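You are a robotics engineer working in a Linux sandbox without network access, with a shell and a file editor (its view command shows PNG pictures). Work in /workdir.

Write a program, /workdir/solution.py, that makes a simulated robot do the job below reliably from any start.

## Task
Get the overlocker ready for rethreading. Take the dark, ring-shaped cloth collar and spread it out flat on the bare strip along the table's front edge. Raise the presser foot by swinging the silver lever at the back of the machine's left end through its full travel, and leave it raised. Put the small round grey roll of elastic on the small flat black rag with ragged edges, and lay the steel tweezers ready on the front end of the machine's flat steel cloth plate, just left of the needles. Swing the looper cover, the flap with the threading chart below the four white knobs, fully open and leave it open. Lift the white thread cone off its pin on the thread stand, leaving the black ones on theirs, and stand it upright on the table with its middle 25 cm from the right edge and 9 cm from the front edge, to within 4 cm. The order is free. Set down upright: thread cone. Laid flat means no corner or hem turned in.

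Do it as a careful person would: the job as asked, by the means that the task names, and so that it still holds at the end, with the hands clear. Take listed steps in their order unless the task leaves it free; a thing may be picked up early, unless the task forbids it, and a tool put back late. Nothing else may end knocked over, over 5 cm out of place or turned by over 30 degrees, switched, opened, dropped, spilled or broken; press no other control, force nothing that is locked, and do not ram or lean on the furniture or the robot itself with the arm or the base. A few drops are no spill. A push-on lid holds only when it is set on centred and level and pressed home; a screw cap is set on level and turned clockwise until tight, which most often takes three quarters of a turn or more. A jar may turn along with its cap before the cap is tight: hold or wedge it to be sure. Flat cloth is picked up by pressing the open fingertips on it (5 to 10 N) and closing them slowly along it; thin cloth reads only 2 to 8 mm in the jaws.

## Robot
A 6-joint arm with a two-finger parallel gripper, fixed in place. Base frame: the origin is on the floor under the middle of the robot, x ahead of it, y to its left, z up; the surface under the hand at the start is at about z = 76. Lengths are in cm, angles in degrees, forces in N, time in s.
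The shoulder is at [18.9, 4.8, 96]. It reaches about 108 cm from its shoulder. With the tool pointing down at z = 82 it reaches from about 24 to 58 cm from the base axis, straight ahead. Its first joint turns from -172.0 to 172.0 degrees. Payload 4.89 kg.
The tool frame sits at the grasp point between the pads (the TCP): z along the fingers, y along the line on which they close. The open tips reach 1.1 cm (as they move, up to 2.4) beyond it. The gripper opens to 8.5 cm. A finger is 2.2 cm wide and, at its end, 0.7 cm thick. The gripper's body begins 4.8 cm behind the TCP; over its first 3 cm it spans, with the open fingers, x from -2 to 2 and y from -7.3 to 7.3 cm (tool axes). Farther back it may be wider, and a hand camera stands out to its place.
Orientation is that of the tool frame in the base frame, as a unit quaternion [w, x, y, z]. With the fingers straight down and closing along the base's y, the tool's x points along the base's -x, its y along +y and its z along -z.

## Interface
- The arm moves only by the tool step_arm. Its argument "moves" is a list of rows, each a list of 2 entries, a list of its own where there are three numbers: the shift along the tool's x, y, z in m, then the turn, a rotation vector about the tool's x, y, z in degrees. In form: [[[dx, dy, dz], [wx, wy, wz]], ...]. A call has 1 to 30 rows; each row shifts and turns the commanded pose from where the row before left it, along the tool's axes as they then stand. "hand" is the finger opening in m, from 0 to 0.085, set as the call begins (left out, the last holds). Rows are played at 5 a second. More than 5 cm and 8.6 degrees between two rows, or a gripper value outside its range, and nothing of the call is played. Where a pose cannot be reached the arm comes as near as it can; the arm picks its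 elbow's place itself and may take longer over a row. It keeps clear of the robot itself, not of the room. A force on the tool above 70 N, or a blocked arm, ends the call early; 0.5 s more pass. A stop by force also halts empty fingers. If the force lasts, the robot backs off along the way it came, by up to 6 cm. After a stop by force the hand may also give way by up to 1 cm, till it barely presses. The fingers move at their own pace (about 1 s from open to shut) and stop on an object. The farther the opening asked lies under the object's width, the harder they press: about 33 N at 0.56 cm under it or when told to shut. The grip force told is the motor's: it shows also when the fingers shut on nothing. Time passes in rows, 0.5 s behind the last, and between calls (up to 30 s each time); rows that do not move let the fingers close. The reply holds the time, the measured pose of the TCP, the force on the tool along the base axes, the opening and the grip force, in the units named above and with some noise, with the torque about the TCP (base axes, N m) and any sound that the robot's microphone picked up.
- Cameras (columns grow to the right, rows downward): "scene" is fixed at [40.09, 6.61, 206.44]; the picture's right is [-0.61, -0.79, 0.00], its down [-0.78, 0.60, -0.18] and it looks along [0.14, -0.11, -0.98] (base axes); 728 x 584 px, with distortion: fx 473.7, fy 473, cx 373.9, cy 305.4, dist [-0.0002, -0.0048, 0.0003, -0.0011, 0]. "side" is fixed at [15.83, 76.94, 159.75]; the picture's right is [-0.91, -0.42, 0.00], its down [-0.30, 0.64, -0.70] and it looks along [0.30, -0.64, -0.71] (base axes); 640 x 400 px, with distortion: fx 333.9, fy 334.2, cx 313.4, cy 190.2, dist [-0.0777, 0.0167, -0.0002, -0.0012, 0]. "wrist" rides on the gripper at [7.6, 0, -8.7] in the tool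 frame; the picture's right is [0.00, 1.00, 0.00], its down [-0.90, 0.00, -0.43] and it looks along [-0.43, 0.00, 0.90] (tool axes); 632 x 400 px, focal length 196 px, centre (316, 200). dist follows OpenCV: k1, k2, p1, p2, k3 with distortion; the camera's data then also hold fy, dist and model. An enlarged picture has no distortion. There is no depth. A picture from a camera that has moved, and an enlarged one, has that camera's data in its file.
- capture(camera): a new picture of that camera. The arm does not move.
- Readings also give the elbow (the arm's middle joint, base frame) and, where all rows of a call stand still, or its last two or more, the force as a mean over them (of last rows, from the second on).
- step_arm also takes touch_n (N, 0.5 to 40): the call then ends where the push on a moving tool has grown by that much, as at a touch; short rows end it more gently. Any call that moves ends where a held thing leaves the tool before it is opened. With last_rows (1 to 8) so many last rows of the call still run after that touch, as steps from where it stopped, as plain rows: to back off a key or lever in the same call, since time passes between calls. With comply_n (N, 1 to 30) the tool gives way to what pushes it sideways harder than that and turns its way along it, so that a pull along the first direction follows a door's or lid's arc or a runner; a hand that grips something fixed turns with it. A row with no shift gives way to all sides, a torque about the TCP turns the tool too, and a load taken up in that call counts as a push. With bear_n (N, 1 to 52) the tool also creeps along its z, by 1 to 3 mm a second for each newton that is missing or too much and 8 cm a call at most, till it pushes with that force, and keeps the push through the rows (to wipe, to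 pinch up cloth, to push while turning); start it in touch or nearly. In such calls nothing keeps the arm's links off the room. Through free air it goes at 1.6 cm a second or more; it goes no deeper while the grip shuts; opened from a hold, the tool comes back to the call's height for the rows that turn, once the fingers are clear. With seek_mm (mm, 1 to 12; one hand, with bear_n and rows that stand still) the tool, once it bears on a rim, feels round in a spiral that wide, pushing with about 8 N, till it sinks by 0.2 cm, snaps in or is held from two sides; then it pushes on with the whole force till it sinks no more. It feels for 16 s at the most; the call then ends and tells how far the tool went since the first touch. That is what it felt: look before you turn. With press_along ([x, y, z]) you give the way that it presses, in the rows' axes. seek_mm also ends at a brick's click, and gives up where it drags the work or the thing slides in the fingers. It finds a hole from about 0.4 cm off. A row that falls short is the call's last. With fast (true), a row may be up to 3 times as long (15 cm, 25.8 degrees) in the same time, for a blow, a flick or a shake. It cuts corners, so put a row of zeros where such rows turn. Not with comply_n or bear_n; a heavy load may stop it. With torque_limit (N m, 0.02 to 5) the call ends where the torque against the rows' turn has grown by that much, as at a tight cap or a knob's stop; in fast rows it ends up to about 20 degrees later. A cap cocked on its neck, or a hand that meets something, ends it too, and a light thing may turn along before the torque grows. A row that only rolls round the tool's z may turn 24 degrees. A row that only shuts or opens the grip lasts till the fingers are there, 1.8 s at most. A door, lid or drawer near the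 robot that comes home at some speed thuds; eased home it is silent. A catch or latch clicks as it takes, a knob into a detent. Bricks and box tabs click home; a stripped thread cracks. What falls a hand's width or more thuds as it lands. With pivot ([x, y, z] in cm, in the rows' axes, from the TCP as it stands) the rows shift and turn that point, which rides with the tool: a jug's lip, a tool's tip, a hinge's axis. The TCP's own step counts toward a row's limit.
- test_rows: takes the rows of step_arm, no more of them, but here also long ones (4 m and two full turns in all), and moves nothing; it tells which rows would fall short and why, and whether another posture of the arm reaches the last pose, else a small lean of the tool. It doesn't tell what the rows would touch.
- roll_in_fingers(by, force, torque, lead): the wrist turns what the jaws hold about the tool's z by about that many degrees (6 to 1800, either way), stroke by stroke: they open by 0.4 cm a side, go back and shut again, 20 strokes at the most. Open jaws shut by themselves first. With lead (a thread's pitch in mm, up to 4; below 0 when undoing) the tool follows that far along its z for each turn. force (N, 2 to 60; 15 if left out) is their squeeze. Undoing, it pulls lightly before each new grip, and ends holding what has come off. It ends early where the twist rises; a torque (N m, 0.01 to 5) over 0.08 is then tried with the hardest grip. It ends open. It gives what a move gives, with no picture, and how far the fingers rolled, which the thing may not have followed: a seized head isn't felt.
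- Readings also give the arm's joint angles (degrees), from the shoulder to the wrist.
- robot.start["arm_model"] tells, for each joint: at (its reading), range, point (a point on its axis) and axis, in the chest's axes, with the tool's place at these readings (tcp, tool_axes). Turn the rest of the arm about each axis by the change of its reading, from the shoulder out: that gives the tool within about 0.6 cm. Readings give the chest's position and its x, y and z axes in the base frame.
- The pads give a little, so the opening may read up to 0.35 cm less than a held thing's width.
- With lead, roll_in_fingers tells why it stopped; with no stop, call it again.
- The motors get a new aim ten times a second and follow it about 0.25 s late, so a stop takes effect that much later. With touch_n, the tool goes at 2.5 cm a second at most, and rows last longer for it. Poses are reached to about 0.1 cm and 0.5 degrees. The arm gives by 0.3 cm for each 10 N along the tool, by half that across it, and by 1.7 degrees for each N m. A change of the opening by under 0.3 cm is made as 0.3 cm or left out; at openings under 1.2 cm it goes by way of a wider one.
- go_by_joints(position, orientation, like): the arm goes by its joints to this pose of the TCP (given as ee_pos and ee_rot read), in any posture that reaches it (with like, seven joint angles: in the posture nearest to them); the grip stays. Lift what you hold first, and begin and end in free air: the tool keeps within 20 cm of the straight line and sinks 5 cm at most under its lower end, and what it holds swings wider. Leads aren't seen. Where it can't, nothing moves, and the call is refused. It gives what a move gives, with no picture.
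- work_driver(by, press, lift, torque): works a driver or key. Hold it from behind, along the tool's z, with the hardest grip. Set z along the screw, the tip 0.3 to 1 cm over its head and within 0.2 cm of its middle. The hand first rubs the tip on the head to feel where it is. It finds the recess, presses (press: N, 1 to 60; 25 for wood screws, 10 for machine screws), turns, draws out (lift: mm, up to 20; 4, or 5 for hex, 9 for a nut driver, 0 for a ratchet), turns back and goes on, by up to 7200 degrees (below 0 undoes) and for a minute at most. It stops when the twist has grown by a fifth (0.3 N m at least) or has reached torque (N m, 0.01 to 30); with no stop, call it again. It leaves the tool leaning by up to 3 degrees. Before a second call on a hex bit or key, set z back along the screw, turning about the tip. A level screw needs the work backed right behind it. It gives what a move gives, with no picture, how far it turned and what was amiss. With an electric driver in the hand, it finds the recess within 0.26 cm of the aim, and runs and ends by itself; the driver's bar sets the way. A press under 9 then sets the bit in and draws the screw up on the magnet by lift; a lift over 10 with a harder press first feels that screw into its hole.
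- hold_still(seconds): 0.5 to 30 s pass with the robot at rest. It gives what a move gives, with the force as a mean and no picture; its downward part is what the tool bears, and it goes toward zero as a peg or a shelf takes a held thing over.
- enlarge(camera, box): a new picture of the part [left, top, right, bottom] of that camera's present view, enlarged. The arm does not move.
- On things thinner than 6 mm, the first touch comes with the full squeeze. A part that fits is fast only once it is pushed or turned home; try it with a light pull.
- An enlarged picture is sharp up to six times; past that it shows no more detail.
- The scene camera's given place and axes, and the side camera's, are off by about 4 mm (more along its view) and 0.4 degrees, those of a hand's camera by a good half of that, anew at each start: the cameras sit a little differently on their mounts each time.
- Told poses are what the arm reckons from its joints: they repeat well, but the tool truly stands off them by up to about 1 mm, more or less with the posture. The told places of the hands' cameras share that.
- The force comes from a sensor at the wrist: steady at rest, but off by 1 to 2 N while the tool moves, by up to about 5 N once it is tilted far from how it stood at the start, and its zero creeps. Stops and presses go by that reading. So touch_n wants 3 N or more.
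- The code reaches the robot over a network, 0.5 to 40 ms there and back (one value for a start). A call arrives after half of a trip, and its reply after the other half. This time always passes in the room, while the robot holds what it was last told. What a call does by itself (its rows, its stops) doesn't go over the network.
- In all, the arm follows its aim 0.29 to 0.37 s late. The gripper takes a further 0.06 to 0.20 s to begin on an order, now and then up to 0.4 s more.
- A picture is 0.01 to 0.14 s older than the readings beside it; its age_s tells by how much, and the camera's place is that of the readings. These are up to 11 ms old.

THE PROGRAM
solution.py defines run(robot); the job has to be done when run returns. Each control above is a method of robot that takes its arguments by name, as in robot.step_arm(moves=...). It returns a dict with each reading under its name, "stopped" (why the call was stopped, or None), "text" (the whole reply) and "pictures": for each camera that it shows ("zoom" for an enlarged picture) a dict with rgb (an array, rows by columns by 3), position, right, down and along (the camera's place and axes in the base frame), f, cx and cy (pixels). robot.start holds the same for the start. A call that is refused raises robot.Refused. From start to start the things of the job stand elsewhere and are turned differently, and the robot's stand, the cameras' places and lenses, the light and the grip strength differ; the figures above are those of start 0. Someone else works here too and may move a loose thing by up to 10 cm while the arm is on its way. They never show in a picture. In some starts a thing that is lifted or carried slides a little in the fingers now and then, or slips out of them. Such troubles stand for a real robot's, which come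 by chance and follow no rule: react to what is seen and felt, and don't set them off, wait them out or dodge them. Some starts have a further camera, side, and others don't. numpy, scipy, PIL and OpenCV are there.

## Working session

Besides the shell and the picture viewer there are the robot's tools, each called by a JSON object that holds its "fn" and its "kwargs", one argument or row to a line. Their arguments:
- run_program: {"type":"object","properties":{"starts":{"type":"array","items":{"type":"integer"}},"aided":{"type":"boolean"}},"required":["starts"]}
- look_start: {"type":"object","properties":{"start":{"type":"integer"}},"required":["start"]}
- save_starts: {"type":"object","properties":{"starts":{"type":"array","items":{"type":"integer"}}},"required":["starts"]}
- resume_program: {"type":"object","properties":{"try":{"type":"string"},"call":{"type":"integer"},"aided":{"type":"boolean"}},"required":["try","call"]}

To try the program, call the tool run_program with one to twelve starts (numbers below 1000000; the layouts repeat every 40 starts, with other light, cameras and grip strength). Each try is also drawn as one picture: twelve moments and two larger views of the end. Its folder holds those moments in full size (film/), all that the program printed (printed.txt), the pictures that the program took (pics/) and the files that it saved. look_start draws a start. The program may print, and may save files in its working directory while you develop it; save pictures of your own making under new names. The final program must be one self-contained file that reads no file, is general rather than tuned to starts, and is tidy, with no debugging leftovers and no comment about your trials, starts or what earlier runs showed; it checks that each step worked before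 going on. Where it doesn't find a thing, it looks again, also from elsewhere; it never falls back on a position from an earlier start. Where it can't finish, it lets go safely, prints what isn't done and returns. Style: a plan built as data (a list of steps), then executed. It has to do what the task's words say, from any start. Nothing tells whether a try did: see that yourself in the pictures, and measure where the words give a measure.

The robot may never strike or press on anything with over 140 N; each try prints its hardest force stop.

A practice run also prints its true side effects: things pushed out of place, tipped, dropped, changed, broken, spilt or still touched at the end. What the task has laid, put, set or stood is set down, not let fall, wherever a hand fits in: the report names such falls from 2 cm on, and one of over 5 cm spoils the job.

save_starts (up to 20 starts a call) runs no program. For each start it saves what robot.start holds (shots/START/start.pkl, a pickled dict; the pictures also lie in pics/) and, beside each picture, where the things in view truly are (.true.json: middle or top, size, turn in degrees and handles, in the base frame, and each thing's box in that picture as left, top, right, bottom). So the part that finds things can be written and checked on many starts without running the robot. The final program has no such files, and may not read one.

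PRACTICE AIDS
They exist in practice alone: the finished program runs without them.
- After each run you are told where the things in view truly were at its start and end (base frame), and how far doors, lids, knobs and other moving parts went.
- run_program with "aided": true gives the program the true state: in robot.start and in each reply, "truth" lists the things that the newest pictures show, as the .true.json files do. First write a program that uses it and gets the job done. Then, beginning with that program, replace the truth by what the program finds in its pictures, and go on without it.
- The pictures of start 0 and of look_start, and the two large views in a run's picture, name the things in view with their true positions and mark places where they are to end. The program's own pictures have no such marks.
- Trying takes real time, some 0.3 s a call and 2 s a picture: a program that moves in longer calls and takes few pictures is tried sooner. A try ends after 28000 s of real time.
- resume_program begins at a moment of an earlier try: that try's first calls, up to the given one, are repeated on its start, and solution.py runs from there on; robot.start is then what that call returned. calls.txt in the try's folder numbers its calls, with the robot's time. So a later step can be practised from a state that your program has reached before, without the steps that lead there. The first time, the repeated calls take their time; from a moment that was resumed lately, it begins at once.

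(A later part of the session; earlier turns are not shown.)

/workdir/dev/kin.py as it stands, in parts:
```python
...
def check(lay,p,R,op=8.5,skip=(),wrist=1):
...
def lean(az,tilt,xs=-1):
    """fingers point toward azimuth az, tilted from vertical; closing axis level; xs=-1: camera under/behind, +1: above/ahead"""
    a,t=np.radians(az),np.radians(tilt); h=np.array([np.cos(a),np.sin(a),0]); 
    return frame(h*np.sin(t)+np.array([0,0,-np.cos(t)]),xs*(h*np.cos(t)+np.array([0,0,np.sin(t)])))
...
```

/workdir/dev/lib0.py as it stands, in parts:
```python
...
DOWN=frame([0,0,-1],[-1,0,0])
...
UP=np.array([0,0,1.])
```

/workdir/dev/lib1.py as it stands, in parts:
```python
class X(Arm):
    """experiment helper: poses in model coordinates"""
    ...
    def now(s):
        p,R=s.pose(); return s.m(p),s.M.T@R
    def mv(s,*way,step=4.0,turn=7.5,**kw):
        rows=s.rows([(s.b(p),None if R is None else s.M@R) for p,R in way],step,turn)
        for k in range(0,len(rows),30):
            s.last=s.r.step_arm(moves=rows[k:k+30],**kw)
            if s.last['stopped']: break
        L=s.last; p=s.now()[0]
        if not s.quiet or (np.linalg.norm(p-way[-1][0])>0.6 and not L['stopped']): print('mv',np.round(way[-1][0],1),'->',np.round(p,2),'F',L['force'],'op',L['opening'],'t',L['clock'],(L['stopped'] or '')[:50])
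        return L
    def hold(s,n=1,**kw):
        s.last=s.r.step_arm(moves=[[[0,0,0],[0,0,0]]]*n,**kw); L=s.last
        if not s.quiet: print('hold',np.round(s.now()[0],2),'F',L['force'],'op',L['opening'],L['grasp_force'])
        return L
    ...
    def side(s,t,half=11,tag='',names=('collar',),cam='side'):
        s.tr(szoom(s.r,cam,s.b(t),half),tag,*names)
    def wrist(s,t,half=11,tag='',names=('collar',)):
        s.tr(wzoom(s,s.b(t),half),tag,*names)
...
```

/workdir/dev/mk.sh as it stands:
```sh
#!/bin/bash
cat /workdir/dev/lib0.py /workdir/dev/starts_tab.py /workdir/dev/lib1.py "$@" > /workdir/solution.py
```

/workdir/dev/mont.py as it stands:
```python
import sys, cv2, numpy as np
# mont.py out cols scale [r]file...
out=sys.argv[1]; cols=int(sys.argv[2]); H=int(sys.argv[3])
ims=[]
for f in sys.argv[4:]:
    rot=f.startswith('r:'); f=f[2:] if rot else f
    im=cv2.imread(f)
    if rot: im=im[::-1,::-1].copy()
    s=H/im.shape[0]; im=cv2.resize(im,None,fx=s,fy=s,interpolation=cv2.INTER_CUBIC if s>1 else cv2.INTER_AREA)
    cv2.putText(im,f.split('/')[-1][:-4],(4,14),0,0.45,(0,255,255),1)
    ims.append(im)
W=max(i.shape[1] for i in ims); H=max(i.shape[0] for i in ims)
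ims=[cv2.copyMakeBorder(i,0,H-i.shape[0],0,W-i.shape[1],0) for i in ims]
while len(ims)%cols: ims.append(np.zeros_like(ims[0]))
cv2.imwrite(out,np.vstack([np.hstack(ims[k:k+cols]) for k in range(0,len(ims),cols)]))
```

View /workdir/dev/m.png

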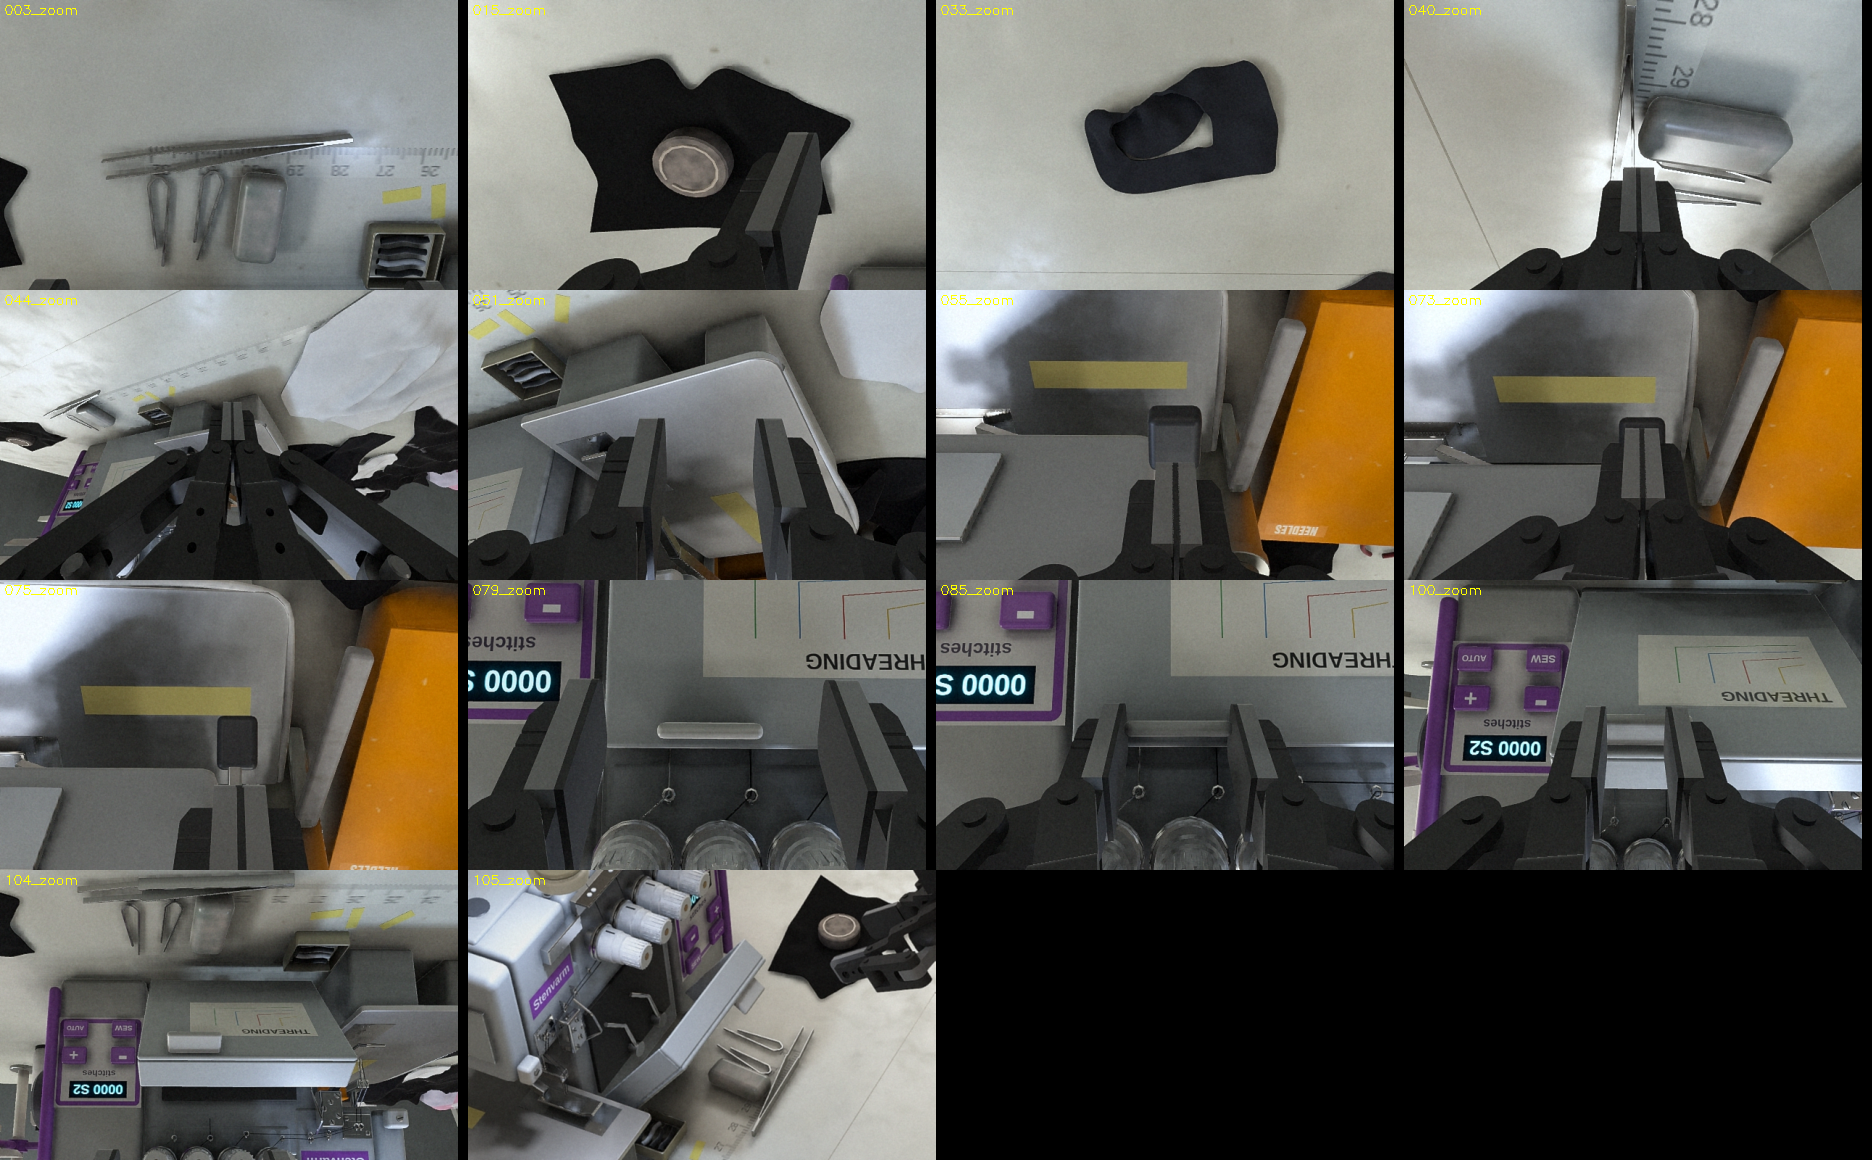

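```bash
cd /workdir/dev; cat > e8.py <<'E'
def run(robot):
    A=X(robot)
    A.mv(([45,-24,105],DOWN))
    R=lean(0,58)
    def cov(a,u,n):
        a=np.radians(a); return np.array([66.4+n*np.cos(a)-u*np.sin(a),-26.8,77.7+u*np.cos(a)+n*np.sin(a)])
    tab=lambda a,n: cov(a,11.45,n)+1.1*R[:,0]-2.3*R[:,2]
    A.mv((tab(0,-5),R),hand=0.05)
    A.mv((tab(0,-1.2),R),step=2);A.mv((tab(0,1),R),step=0.3,touch_n=4); n=(A.now()[0]-tab(0,0))[0]-0.2; print('n',n)
    A.mv((tab(0,n),R)); A.hold(4,hand=0.02)
    A.mv(*[(tab(a,n-0.5*a/40),R) for a in range(3,34,3)],step=0.5); A.hold(2); A.wrist([60,-27,86],6,'',('looper cover',))
    A.hold(3,hand=0.05); A.mv((A.now()[0]+[-3,0,4],R),step=2)
    R=lean(0,40); rim=lambda a,deep: cov(a,11.7,2.4)-1.1*R[:,0]+(deep-2.4)*R[:,2]
    A.mv((rim(27,-2),R),hand=0.0); A.mv((rim(27,1.3),R),step=0.5,touch_n=5); A.side([62,-24,84],12,'',('looper cover',))
    for a in (40,50,60,70,76,80,84,88):
        L=A.mv((rim(a,1.3),R),step=0.5,touch_n=12); A.hold(2)
        if L['stopped']: break
    A.side([62,-24,84],12,'',('looper cover',))
    A.mv((A.now()[0]+[0.5,0,1.5],R),(A.now()[0]+[-4,0,9],R),step=1.5); A.wrist([60,-24,80],10,'',('looper cover',))
    c=np.array([78.2,-57.4,100]); R=lean(-25,68); z=R[:,2]
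    A.mv(([48,-40,102],lean(-10,50)),(c-z*9,R),hand=0.08); A.wrist(c,11,'',('part-used thread cone',))
    A.mv((c-z*0.5,R),step=1,touch_n=5); A.hold(6,hand=0.03); A.hold(3); A.side(c,14,'',('part-used thread cone',)); 
    p=A.now()[0]
    for dz in (2,8,16.5): A.mv((p+dz*UP,R),step=1.5); A.hold(2)
    A.side(c+UP*10,16,'',('part-used thread cone',)); A.wrist(A.now()[0],11,'',())
    A.mv((p+[-14,0,16.5],R),step=2); A.hold(2); A.side(A.now()[0],20,'',('part-used thread cone','cone thread'))
    R2=lean(-80,68); g=np.array([31,-45,84])-R2[:,2]*0.5
    A.mv(([50,-55,98],lean(-45,68)),(g+4*UP,R2),step=2.5); A.hold(2); A.side(g,14,'',('part-used thread cone','cone thread'),cam='scene')
    A.mv((g-1*UP,R2),step=0.4,touch_n=3); A.hold(4,hand=0.075); A.mv((g-R2[:,2]*7,R2),step=1.5); A.wrist(g,11,'',('part-used thread cone','cone thread'))
E
./mk.sh cl.py e8.py; python3 - <<'E'
from kin import *
for az in (-60,-80,-100,-120): print(az,check((0,0,0),[31,-45,84],lean(az,68),4))
print(check((0,0,0),[78.2,-57.4,100],lean(-25,68),8,('cone','pin')),check((0,0,0),[78.2,-57.4,116.5],lean(-25,68),4,('cone','pin')))
E
```

```text
-60 (array([-89.14942164,  53.87537113, 145.11714047, 264.16652604,
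        63.15226967, -11.80087297]), (1.6, 'w2-table'), (2.4, 'table'))
-80 (array([-72.82587005,  52.5129056 , 141.33376628, 261.68981943,
        96.64928543,   2.69961035]), (0.9, 'w2-table'), (2.4, 'table'))
-100 (array([-59.71047892,  49.99315971, 134.22509504, 246.30936709,
       126.83865649,  17.61837645]), (1.4, 'w2-table'), (2.4, 'table'))
-120 (array([-52.81231772,  46.73762535, 127.2642673 , 217.82157713,
       148.72212346,  41.68882999]), (3.8, 'w2-table'), (2.4, 'table'))
(array([-53.6741453 ,  51.23268678,  74.02692098, 190.53350136,
        63.58379874, -11.5780585 ]), (6.7, 'w3-rod'), (5.3, 'dish')) (array([-53.6741453 ,  40.74233397,  66.65080656, 172.66703413,
        63.58379874, -11.5780585 ]), (5.1, 'w3-rod'), (2.0, 'rod'))
```

{"fn": "run_program", "kwargs": {
  "starts": [0],
  "aided": true
}}

```text
start 0: the program ran to its end; ended at 77 s after 55 calls; force stops 0; side effects: cone tipped; cone was dropped, not set down; part-used thread cone was let fall 5 cm into its place; picture: runs/011_start0/film.png
truly, at the start (base frame, cm): collar middle [63.3, -1.9, 80.2], its own corners [[61.8, 0.7, 76.1], [60.1, -6.4, 77.1], [66.8, -6.6, 82.6], [68.8, 2.4, 76.3]], 67% lying open; sewing table front top [35.5, -9.0, 76.0], turned -90.0 degrees; foot lifter lever middle [83.0, -5.2, 95.0], turned to -0.0 degrees (shut 0.0, open 40.0); elastic roll middle [51.1, -24.2, 76.6], turned 83.0 degrees; rag middle [60.2, -47.3, 76.2], its own corners [[58.2, -38.6, 76.1], [55.3, -53.9, 76.2], [65.9, -54.8, 76.1], [64.4, -40.1, 76.1]], 100% lying open; tweezers middle [42.6, -24.4, 76.4], turned -69.0 degrees; cloth plate top [66.0, -7.0, 82.5], turned -90.0 degrees; looper cover middle [66.7, -23.4, 84.5], turned to -0.0 degrees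 (shut 0.0, open 80.0); part-used thread cone middle [78.2, -57.4, 98.4], turned -30.0 degrees; lamp head middle [65.2, -12.2, 108.6], turned to 0.0 degrees (shut -50.0, open 50.0); machine thread middle [70.8, -38.5, 106.5]; lower looper tension knob middle [65.8, -29.5, 93.7], turned to 0.0 degrees (shut -120.0, open 120.0); upper looper tension knob middle [65.8, -26.3, 93.7], turned to 0.0 degrees (shut -120.0, open 120.0); right needle tension knob middle [65.8, -23.1, 93.7], turned to 0.0 degrees (shut -120.0, open 120.0); tweezers arm middle [41.9, -24.4, 76.4], turned to -0.0 degrees (shut 0.0, open 4.0); left needle tension knob middle [65.8, -19.9, 93.7], turned to 0.0 degrees (shut -120.0, open 120.0)
truly, at the end (base frame, cm): collar middle [63.3, -1.9, 80.2], its own corners [[61.8, 0.7, 76.1], [60.1, -6.4, 77.1], [66.8, -6.6, 82.6], [68.8, 2.4, 76.3]], 67% lying open; sewing table front top [35.5, -9.0, 76.0], turned -90.0 degrees; foot lifter lever middle [83.0, -5.2, 95.0], turned to -0.0 degrees (shut 0.0, open 40.0); elastic roll middle [51.1, -24.2, 76.6], turned 83.0 degrees; rag middle [60.2, -47.3, 76.2], its own corners [[58.2, -38.6, 76.1], [55.3, -53.9, 76.2], [65.9, -54.8, 76.1], [64.4, -40.1, 76.1]], 100% lying open; tweezers middle [42.6, -24.4, 76.4], turned -69.0 degrees; cloth plate top [66.0, -7.0, 82.5], turned -90.0 degrees; looper cover middle [59.8, -23.4, 79.2], turned to 80.0 degrees (shut 0.0, open 80.0); part-used thread cone middle [31.8, -51.2, 77.9], turned -168.0 degrees; tweezers arm middle [41.9, -24.4, 76.4], turned to -0.0 degrees (shut 0.0, open 4.0); taped pin magnet middle [60.8, -25.5, 76.8], turned -96.0 degrees; plus key middle [68.0, -37.4, 84.0], slid to -0.0 (shut 0.0, open 0.2); lower looper tension knob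 middle [65.8, -29.5, 93.7], turned to 0.0 degrees (shut -120.0, open 120.0); upper looper tension knob middle [65.8, -26.3, 93.7], turned to 0.0 degrees (shut -120.0, open 120.0); right needle tension knob middle [65.8, -23.1, 93.7], turned to 0.0 degrees (shut -120.0, open 120.0); needle magnet middle [70.4, -36.5, 98.8], turned -70.0 degrees
truly, parts that move: foot lifter lever turns from 0 (shut) to 40 (open) degrees: -0 at the start, -0 to -0 on the way, -0 at the end; looper cover turns from 0 (shut) to 80 (open) degrees: -0 at the start, -0 to 80 on the way, 80 at the end; lamp head turns from -50 (shut) to 50 (open) degrees: 0 at the start, 0 to 0 on the way, 0 at the end; lower looper tension knob turns from -120 (shut) to 120 (open) degrees: 0 at the start, 0 to 0 on the way, 0 at the end; upper looper tension knob turns from -120 (shut) to 120 (open) degrees: 0 at the start, 0 to 0 on the way, 0 at the end; right needle tension knob turns from -120 (shut) to 120 (open) degrees: 0 at the start, 0 to 0 on the way, 0 at the end; tweezers arm turns from 0 (shut) to 4 (open) degrees: -0 at the start, -0 to -0 on the way, -0 at the end; left needle tension knob turns from -120 (shut) to 120 (open) degrees: 0 at the start, 0 to 0 on the way, 0 at the end
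5.1 
hold [ 55.73 -26.81  84.36] F [-2.2, -1.8, -0.7] op 0.0 26.8
mv [ 55.4 -26.8  83.6] -> [ 55.58 -26.81  83.87] F [1.8, -2.2, 4.5] op 0.0 t 37.2 
hold [ 55.58 -26.81  83.87] F [1.9, -2.2, 4.1] op 0.0 23.2
mv [ 55.2 -26.8  82.9] -> [ 55.58 -26.82  83.86] F [-0.8, -1.5, 0.4] op 0.0 t 39.4 stopped in row 3: the force on the tool changed by
hold [ 55.59 -26.82  83.87] F [-1.7, -1.2, -1.0] op 0.0 27.0
    looper cover [ 59.8 -23.4  79.2] {'now': 80.0}
mv [ 51.6 -26.8  92.9] -> [ 51.61 -26.81  92.9 ] F [-2.8, -1.0, -1.6] op 0.0 t 42.8 
    looper cover [ 59.8 -23.4  79.2] {'now': 80.0}
mv [ 70.6 -53.9 103.4] -> [ 70.53 -53.82 103.33] F [-3.9, 0.4, -1.9] op 8.0 t 45.9 
    part-used thread cone [ 78.2 -57.4  98.4] {'yaw': -30.0, 'tilt': 0}
mv [ 77.8 -57.2 100.2] -> [ 77.84 -57.29 100.25] F [-3.6, 0.4, -2.1] op 8.0 t 50.0 
hold [ 77.83 -57.28 100.26] F [-3.4, 0.7, -1.6] op 3.96 26.9
hold [ 77.83 -57.28 100.26] F [-3.6, 0.9, -1.7] op 3.96 26.7
    part-used thread cone [ 78.2 -57.5  98.4] {'yaw': -30.0, 'tilt': 0}
    part-used thread cone [ 92.2 -58.4  98.4] {'yaw': -50.0, 'tilt': 0}
mv [ 77.8 -57.3 102.3] -> [ 77.86 -57.3  102.23] F [-3.4, 0.5, -2.8] op 3.96 t 55.0 
hold [ 77.86 -57.29 102.21] F [-3.5, 0.5, -3.0] op 3.96 26.8
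mv [ 77.8 -57.3 108.3] -> [ 77.86 -57.28 108.27] F [-3.5, 0.6, -2.9] op 3.92 t 58.4 
hold [ 77.86 -57.27 108.27] F [-3.8, 0.5, -2.8] op 3.92 31.9
mv [ 77.8 -57.3 116.8] -> [ 77.83 -57.22 116.81] F [-3.6, 0.6, -2.7] op 3.92 t 61.3 
hold [ 77.84 -57.22 116.8 ] F [-3.4, 0.4, -3.0] op 3.92 32.4
    part-used thread cone [ 78.1 -57.4 115. ] {'yaw': -34.0, 'tilt': 0}
    part-used thread cone [ 92.2 -58.4  98.4] {'yaw': -50.0, 'tilt': 0}
mv [ 63.8 -57.3 116.8] -> [ 64.99 -57.34 116.09] F [32.0, 1.9, -16.2] op 3.92 t 64.7 
hold [ 64.99 -57.33 116.1 ] F [32.2, 1.6, -16.0] op 3.92 31.7
    part-used thread cone [ 65.2 -57.6 114.3] {'yaw': -39.0, 'tilt': 5}
    cone thread [ 65.9 -50.  117.8] {}
    cone thread [ 85.7 -51.1 108.9] {}
mv [ 30.9 -44.5  88.2] -> [ 29.2  -46.84  88.65] F [-2.1, 2.2, -2.3] op 3.68 t 70.4 
hold [ 29.22 -46.85  88.64] F [-1.9, 2.3, -2.4] op 3.68 31.5
    part-used thread cone [ 29.2 -46.9  86.7] {'yaw': -101.0, 'tilt': 32}
mv [ 30.9 -44.5  83.2] -> [ 29.8  -45.98  86.54] F [-3.0, 1.9, -1.9] op 3.68 t 73.6 
hold [ 29.8  -45.98  86.54] F [-2.8, 2.1, -1.2] op 7.48 0.1
mv [ 29.8 -38.2  86.8] -> [ 29.84 -45.89  86.53] F [-3.0, 2.4, -0.9] op 7.48 t 76.5 
    part-used thread cone [ 31.8 -51.2  77.9] {'yaw': -168.0, 'tilt': 92}
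```

```bash
cd /workdir; P=runs/011_start0; python3 dev/mont.py dev/m.png 4 290 $(ls $P/pics/*zoom.png); head -28 $P/printed.txt | cut -c1-130
```

```text
mv [ 45 -24 105] -> [ 45.02 -23.95 104.96] F [0.2, -0.1, -0.3] op 8.52 t 1.7 
mv [ 58.9 -26.8  89.4] -> [ 58.86 -26.86  89.54] F [-1.9, -1.4, -1.8] op 5.04 t 4.0 
mv [ 62.7 -26.8  89.4] -> [ 62.75 -26.79  89.45] F [-2.2, -0.6, -1.5] op 5.04 t 5.0 
mv [ 64.9 -26.8  89.4] -> [ 63.86 -26.9   89.42] F [-3.4, -0.3, -1.5] op 5.04 t 6.8 stopped in row 7: the force on the tool change
n -0.2065781881836955
mv [ 63.7 -26.8  89.4] -> [ 63.64 -26.68  89.42] F [-2.3, -1.3, -1.4] op 5.04 t 7.7 
hold [ 63.61 -26.74  89.41] F [-2.8, -3.8, 0.4] op 3.48 32.3
mv [ 57.1 -26.8  87.3] -> [ 57.4  -26.75  87.12] F [3.2, -1.1, -1.9] op 3.48 t 14.8 
hold [ 57.35 -26.75  87.1 ] F [1.9, -1.0, -2.4] op 3.48 32.7
    looper cover [ 62.8 -23.4  83.5] {'now': 34.7}
hold [ 57.19 -26.76  87.27] F [-2.4, -0.5, -1.4] op 4.96 0.0
mv [ 54.2 -26.8  91.3] -> [ 54.11 -26.69  91.26] F [-1.6, -0.9, -1.8] op 4.96 t 19.4 
mv [ 61.2 -26.8  93.3] -> [ 61.35 -26.8   93.25] F [-1.7, -0.7, -1.1] op 0.0 t 20.6 
mv [ 63.4 -26.8  90.8] -> [ 63.32 -26.77  90.76] F [-1.7, -0.4, -0.5] op 0.0 t 22.7 
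    looper cover [ 62.8 -23.4  83.4] {'now': 34.7}
mv [ 60.9 -26.8  89.8] -> [ 60.84 -26.88  89.83] F [-1.3, -1.0, -1.0] op 0.0 t 24.6 
hold [ 60.86 -26.87  89.85] F [-1.1, -1.4, -0.9] op 0.0 26.8
mv [ 59.1 -26.8  88.6] -> [ 59.11 -26.82  88.58] F [-1.2, -1.2, -0.8] op 0.0 t 27.3 
hold [ 59.11 -26.81  88.58] F [-1.4, -1.3, -0.7] op 0.0 26.8
mv [ 57.6 -26.8  87.2] -> [ 57.58 -26.78  87.1 ] F [-1.7, -0.9, -1.0] op 0.0 t 30.0 
hold [ 57.59 -26.78  87.12] F [-1.8, -0.9, -1.0] op 0.0 26.6
mv [ 56.4 -26.8  85.5] -> [ 56.32 -26.79  85.55] F [-1.7, -1.1, -1.2] op 0.0 t 32.8 
hold [ 56.33 -26.8   85.55] F [-1.5, -1.1, -1.2] op 0.0 26.6
mv [ 55.8 -26.8  84.4] -> [ 55.73 -26.83  84.38] F [-1.9, -1.4, -0.7] op 0.0 t 35.1 
hold [ 55.73 -26.81  84.36] F [-2.2, -1.8, -0.7] op 0.0 26.8
mv [ 55.4 -26.8  83.6] -> [ 55.58 -26.81  83.87] F [1.8, -2.2, 4.5] op 0.0 t 37.2 
hold [ 55.58 -26.81  83.87] F [1.9, -2.2, 4.1] op 0.0 23.2
mv [ 55.2 -26.8  82.9] -> [ 55.58 -26.82  83.86] F [-0.8, -1.5, 0.4] op 0.0 t 39.4 stopped in row 3: the force on the tool changed
```

View /workdir/dev/m.png

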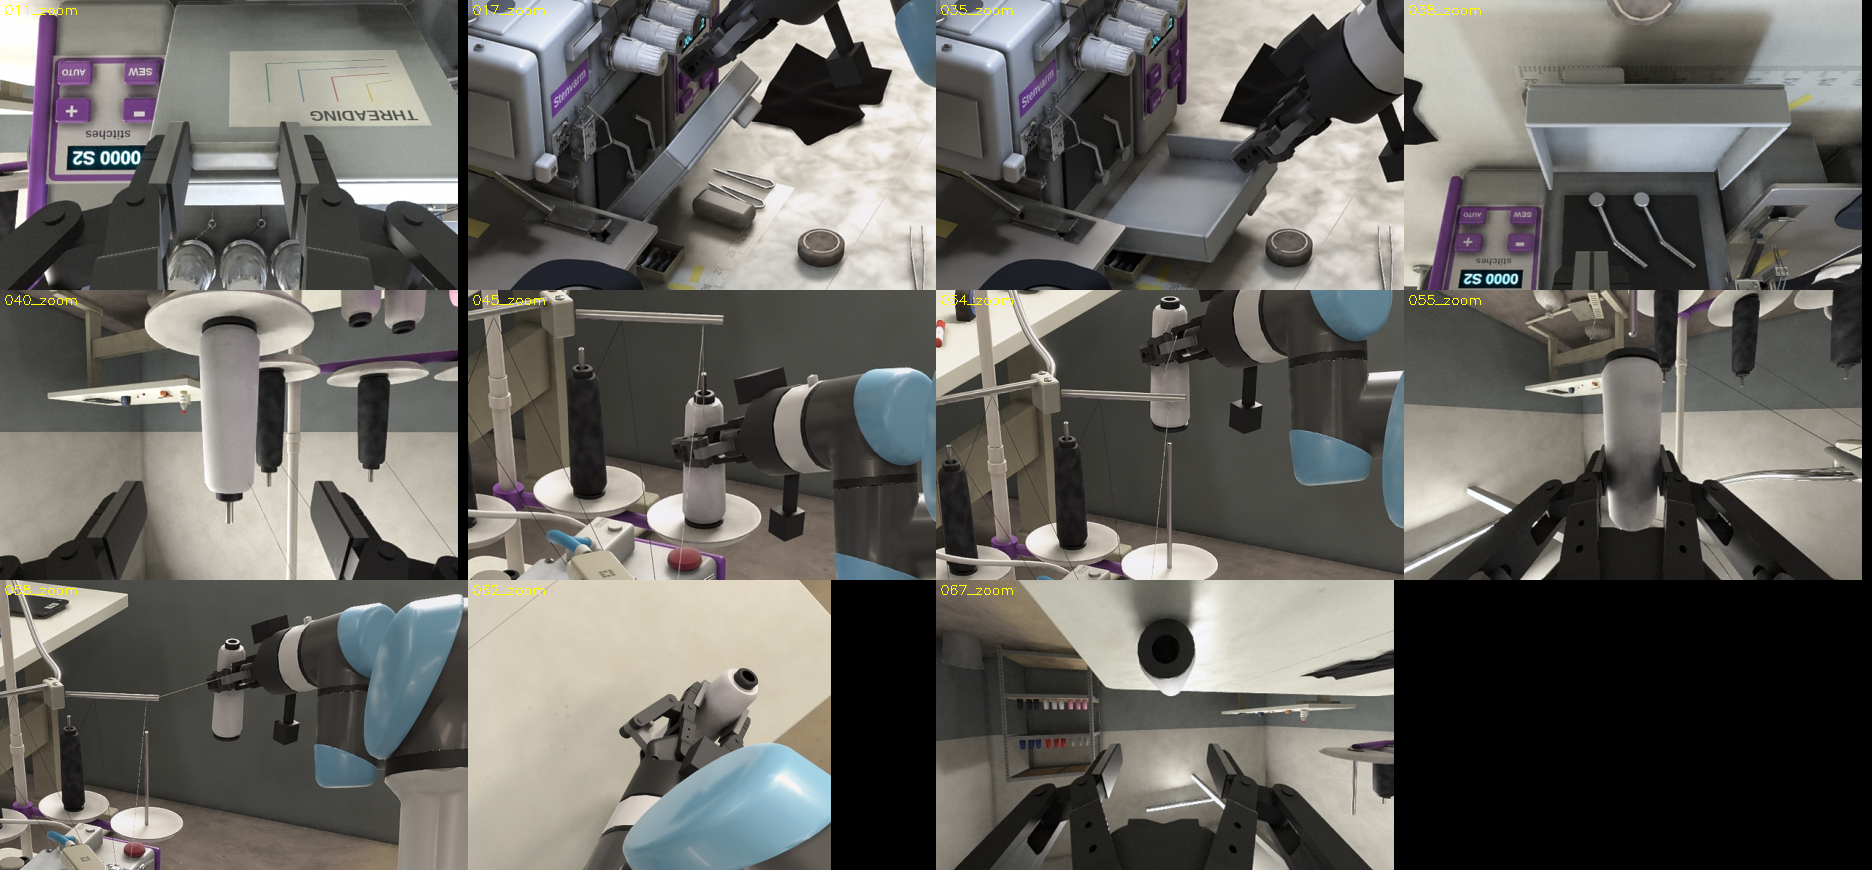

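```bash
cd /workdir; ls; ls dev runs; cat dev/lib0.py dev/lib1.py dev/cl.py dev/mk.sh
```

```text
dev
pics
runs
shots
solution.py
start0
dev:
cl.py
common.py
e1.py
e2.py
e3.py
e4.py
e5.py
e6.py
e7.py
e8.py
kin.py
lib0.py
lib1.py
m.png
m2.png
mk.sh
mont.py
starts_tab.py
tri1.py

runs:
003_start0
004_start0
005_start0
006_start10
006_start13
006_start16
006_start8
007_start13
008_start13
009_start13
009_start16
010_start10
011_start0
import numpy as np, cv2, pickle, time
from scipy.spatial.transform import Rotation as Rot
def Rz(a):
    c,s=np.cos(a),np.sin(a); return np.array([[c,-s,0],[s,c,0],[0,0,1.]])
def q2R(q): return Rot.from_quat([q[1],q[2],q[3],q[0]]).as_matrix()
def R2q(R):
    x,y,z,w=Rot.from_matrix(R).as_quat(); return [float(w),float(x),float(y),float(z)]
def unit(v):
    v=np.asarray(v,float); return v/np.linalg.norm(v)
def frame(z,x):
    z=unit(z); x=np.asarray(x,float); x=unit(x-z*(x@z)); return np.c_[x,np.cross(z,x),z]
DOWN=frame([0,0,-1],[-1,0,0])
class Arm:
    def __init__(s,robot):
        s.r=robot; s.last=robot.start
    def pose(s): return np.array(s.last['ee_pos'],float), q2R(s.last['ee_rot'])
    def rows(s,way,step=4.0,turn=7.5):
        p,R=s.pose(); rows=[]
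        for (q,Q) in way:
            q=np.asarray(q,float); Q=R if Q is None else Q
            w=Rot.from_matrix(R.T@Q).as_rotvec()
            n=max(1,int(np.ceil(max(np.linalg.norm(q-p)/step,np.degrees(np.linalg.norm(w))/turn))))
            d=(q-p)/n; dR=Rot.from_rotvec(w/n).as_matrix()
            for k in range(n):
                rows.append([(R.T@d/100).tolist(),np.degrees(w/n).tolist()]); R=R@dR
            p=q;R=Q
        return rows
    def go(s,*way,step=4.0,turn=7.5,**kw):
        rows=s.rows(way,step,turn)
        for k in range(0,len(rows),30):
            s.last=s.r.step_arm(moves=rows[k:k+30],**kw)
            if s.last['stopped']: print('STOP',s.last['stopped']); break
        L=s.last
        print('go',np.round(way[-1][0],1),'->',L['ee_pos'],'F',L['force'],'open',L['opening'],'J',L['joint angles'],'t',L['clock'],list(L.get('pictures',{})))
        return L
    def still(s,n=1,**kw):
        s.last=s.r.step_arm(moves=[[[0,0,0],[0,0,0]]]*n,**kw); L=s.last
        print('still',L['ee_pos'],'F',L['force'],'open',L['opening'],L['grasp_force'],L['stopped']); return L
CAM=np.array([7.6,0,-8.7])
def view(cam,target,x):
    R=frame(np.array(target,float)-np.array(cam,float),x)
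    return np.array(cam,float)-R@CAM,R
def zoom(robot,target,half,pic):
    c=pic; d=np.array(target,float)-c['position']; z=d@c['along']
    u=c['cx']+c['f']*(d@c['right'])/z; v=c['cy']+c['f']*(d@c['down'])/z
    h=c['f']*half/z
    return u,v,h
def wzoom(A,target,half):
    p,R=A.pose(); d=R.T@(np.array(target,float)-p)-CAM
    z=d@[-.4327,0,.9015]; u=316+196*d[1]/z; v=200+196*(d@[-.9015,0,-.4327])/z; h=196*half/z
    box=[int(max(0,u-1.58*h)),int(max(0,v-h)),int(min(632,u+1.58*h)),int(min(400,v+h))]
    return A.r.enlarge(camera='wrist',box=box)
_PICS={}
def szoom(robot,cam,target,half):
    if cam not in _PICS: _PICS[cam]=robot.start.get('pictures',{}).get(cam) or robot.capture(camera=cam)['pictures'][cam]
    u,v,h=zoom(robot,target,half,_PICS[cam]); H,W=_PICS[cam]['rgb'].shape[:2]
    box=[int(max(0,u-h*W/H)),int(max(0,v-h)),int(min(W,u+h*W/H)),int(min(H,v+h))]
    return robot.enlarge(camera=cam,box=box)
def truth(r,*names):
    for t in r.get('truth',[]) or []:
        if t['name'] in names: print('  TRUTH',{k:v for k,v in t.items() if k!='box'})
def lean(az,tilt,xs=-1):
    a,t=np.radians(az),np.radians(tilt); h=np.array([np.cos(a),np.sin(a),0])
    return frame(h*np.sin(t)+np.array([0,0,-np.cos(t)]),xs*(h*np.cos(t)+np.array([0,0,np.sin(t)])))
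UP=np.array([0,0,1.])
class X(Arm):
    """experiment helper: poses in model coordinates"""
    def __init__(s,robot,sid=None):
        Arm.__init__(s,robot)
        s.id=sid if sid is not None else min(STARTS,key=lambda i:np.linalg.norm(np.array(STARTS[i][0])-robot.start['ee_pos']))
        a,tx,ty=STARTS[s.id][1]; s.M=Rz(a); s.t=np.array([tx,ty,0]); s.quiet=False
    def b(s,p): return s.M@np.asarray(p,float)+s.t
    def m(s,p): return (np.asarray(p,float)-s.t)@s.M
    def now(s):
        p,R=s.pose(); return s.m(p),s.M.T@R
    def mv(s,*way,step=4.0,turn=7.5,**kw):
        rows=s.rows([(s.b(p),None if R is None else s.M@R) for p,R in way],step,turn)
        for k in range(0,len(rows),30):
            s.last=s.r.step_arm(moves=rows[k:k+30],**kw)
            if s.last['stopped']: break
        L=s.last; p=s.now()[0]
        if not s.quiet or (np.linalg.norm(p-way[-1][0])>0.6 and not L['stopped']): print('mv',np.round(way[-1][0],1),'->',np.round(p,2),'F',L['force'],'op',L['opening'],'t',L['clock'],(L['stopped'] or '')[:50])
        return L
    def hold(s,n=1,**kw):
        s.last=s.r.step_arm(moves=[[[0,0,0],[0,0,0]]]*n,**kw); L=s.last
        if not s.quiet: print('hold',np.round(s.now()[0],2),'F',L['force'],'op',L['opening'],L['grasp_force'])
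        return L
    def downax(s): return (s.pose()[1].T@-UP).tolist()
    def tr(s,r,tag,*names):
        for t in r.get('truth',[]) or []:
            if t['name']=='collar' and 'collar' in names: print('  ',tag,'open',t['lies_open'],'top',t['top_z'],'c',np.round(s.m(t['centre']),1),'own',np.round([s.m(c) for c in t['own_corners']],1).tolist())
            elif t['name'] in names: print('  ',tag,t['name'],np.round(s.m(t['centre']),1),{k:t[k] for k in ('now','yaw','tilt') if k in t})
    def side(s,t,half=11,tag='',names=('collar',),cam='side'):
        s.tr(szoom(s.r,cam,s.b(t),half),tag,*names)
    def wrist(s,t,half=11,tag='',names=('collar',)):
        s.tr(wzoom(s,s.b(t),half),tag,*names)
def tipz(op): return np.interp(op,[0,2,3.5,5,7,8.5],[2.4,2.38,2.3,2.1,1.65,1.1])
def pinch(A,c,R,op,via=None,bear=6):
    c=np.array(c,float); tilt=np.degrees(np.arccos(min(1,-R[2,2]))); p=c-(0.66*R[:,0] if tilt>5 else 0)-tipz(op)*R[:,2]
    A.mv(*([(via,R)] if via else []),(p+3*UP,R),hand=op/100)
    A.mv((p-1*UP,R),step=0.5,touch_n=4)
    A.hold(3,bear_n=bear,press_along=A.downax())
    A.hold(4,bear_n=bear,press_along=A.downax(),hand=0.0)
    return A.now()[0]
def release(A,op=0.05):
    p,R=A.now()
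    A.mv((p-2*UP,R),step=0.4,touch_n=4)
    A.hold(5,bear_n=4,press_along=A.downax(),hand=op)
    p,R=A.now(); A.mv((p+6*UP,R),step=1.5)
def top(A,c,tag='END'):
    A.mv(([c[0]+6,c[1],92],DOWN),hand=0.085); A.wrist([c[0],c[1],76],13,tag)
def own(A,r):
    for t in r['truth']:
        if t['name']=='collar': return np.array([A.m(c) for c in t['own_corners']]),A.m(t['centre']),t
def top2(A,c,tag):
    A.mv(([c[0]+6,c[1],92],DOWN),hand=0.085); r=wzoom(A,A.b([c[0],c[1],76]),13); C,c,t=own(A,r)
    print(tag,'open',t['lies_open'],'top',t['top_z'],'sides',np.round(np.linalg.norm(C-np.roll(C,-1,0),axis=1),1),'diag',np.round(np.linalg.norm(C[:2]-C[2:],axis=1),1))
    return C,c
def yawR(d):
    """vertical tool, closing axis (tool y) along +-d, the one nearer to DOWN; returns R and the sign of d along tool y"""
    d=unit([d[0],d[1],0]); s=1 if d[1]>=0 else -1
    return frame([0,0,-1],np.cross(s*d,[0,0,-1])),s
def lay(A,s,c,hang,run,op=0.03,shots=True,speed=1):
    """drag toward s*y"""
    R=DOWN; c=np.array([c[0],c[1],0.]); d=np.array([0,s,0.])
    a=c+d*(6.5-run)
    A.mv((a+[0,0,78.5+hang+3],R),step=3); A.hold(3)
    if shots: A.side(a+[0,0,86])
    A.mv((a+[0,0,78.5+hang],R),(c+d*6.5+[0,0,79.3],R),step=speed)
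    release(A,op)
#!/bin/bash
cat /workdir/dev/lib0.py /workdir/dev/starts_tab.py /workdir/dev/lib1.py "$@" > /workdir/solution.py
```

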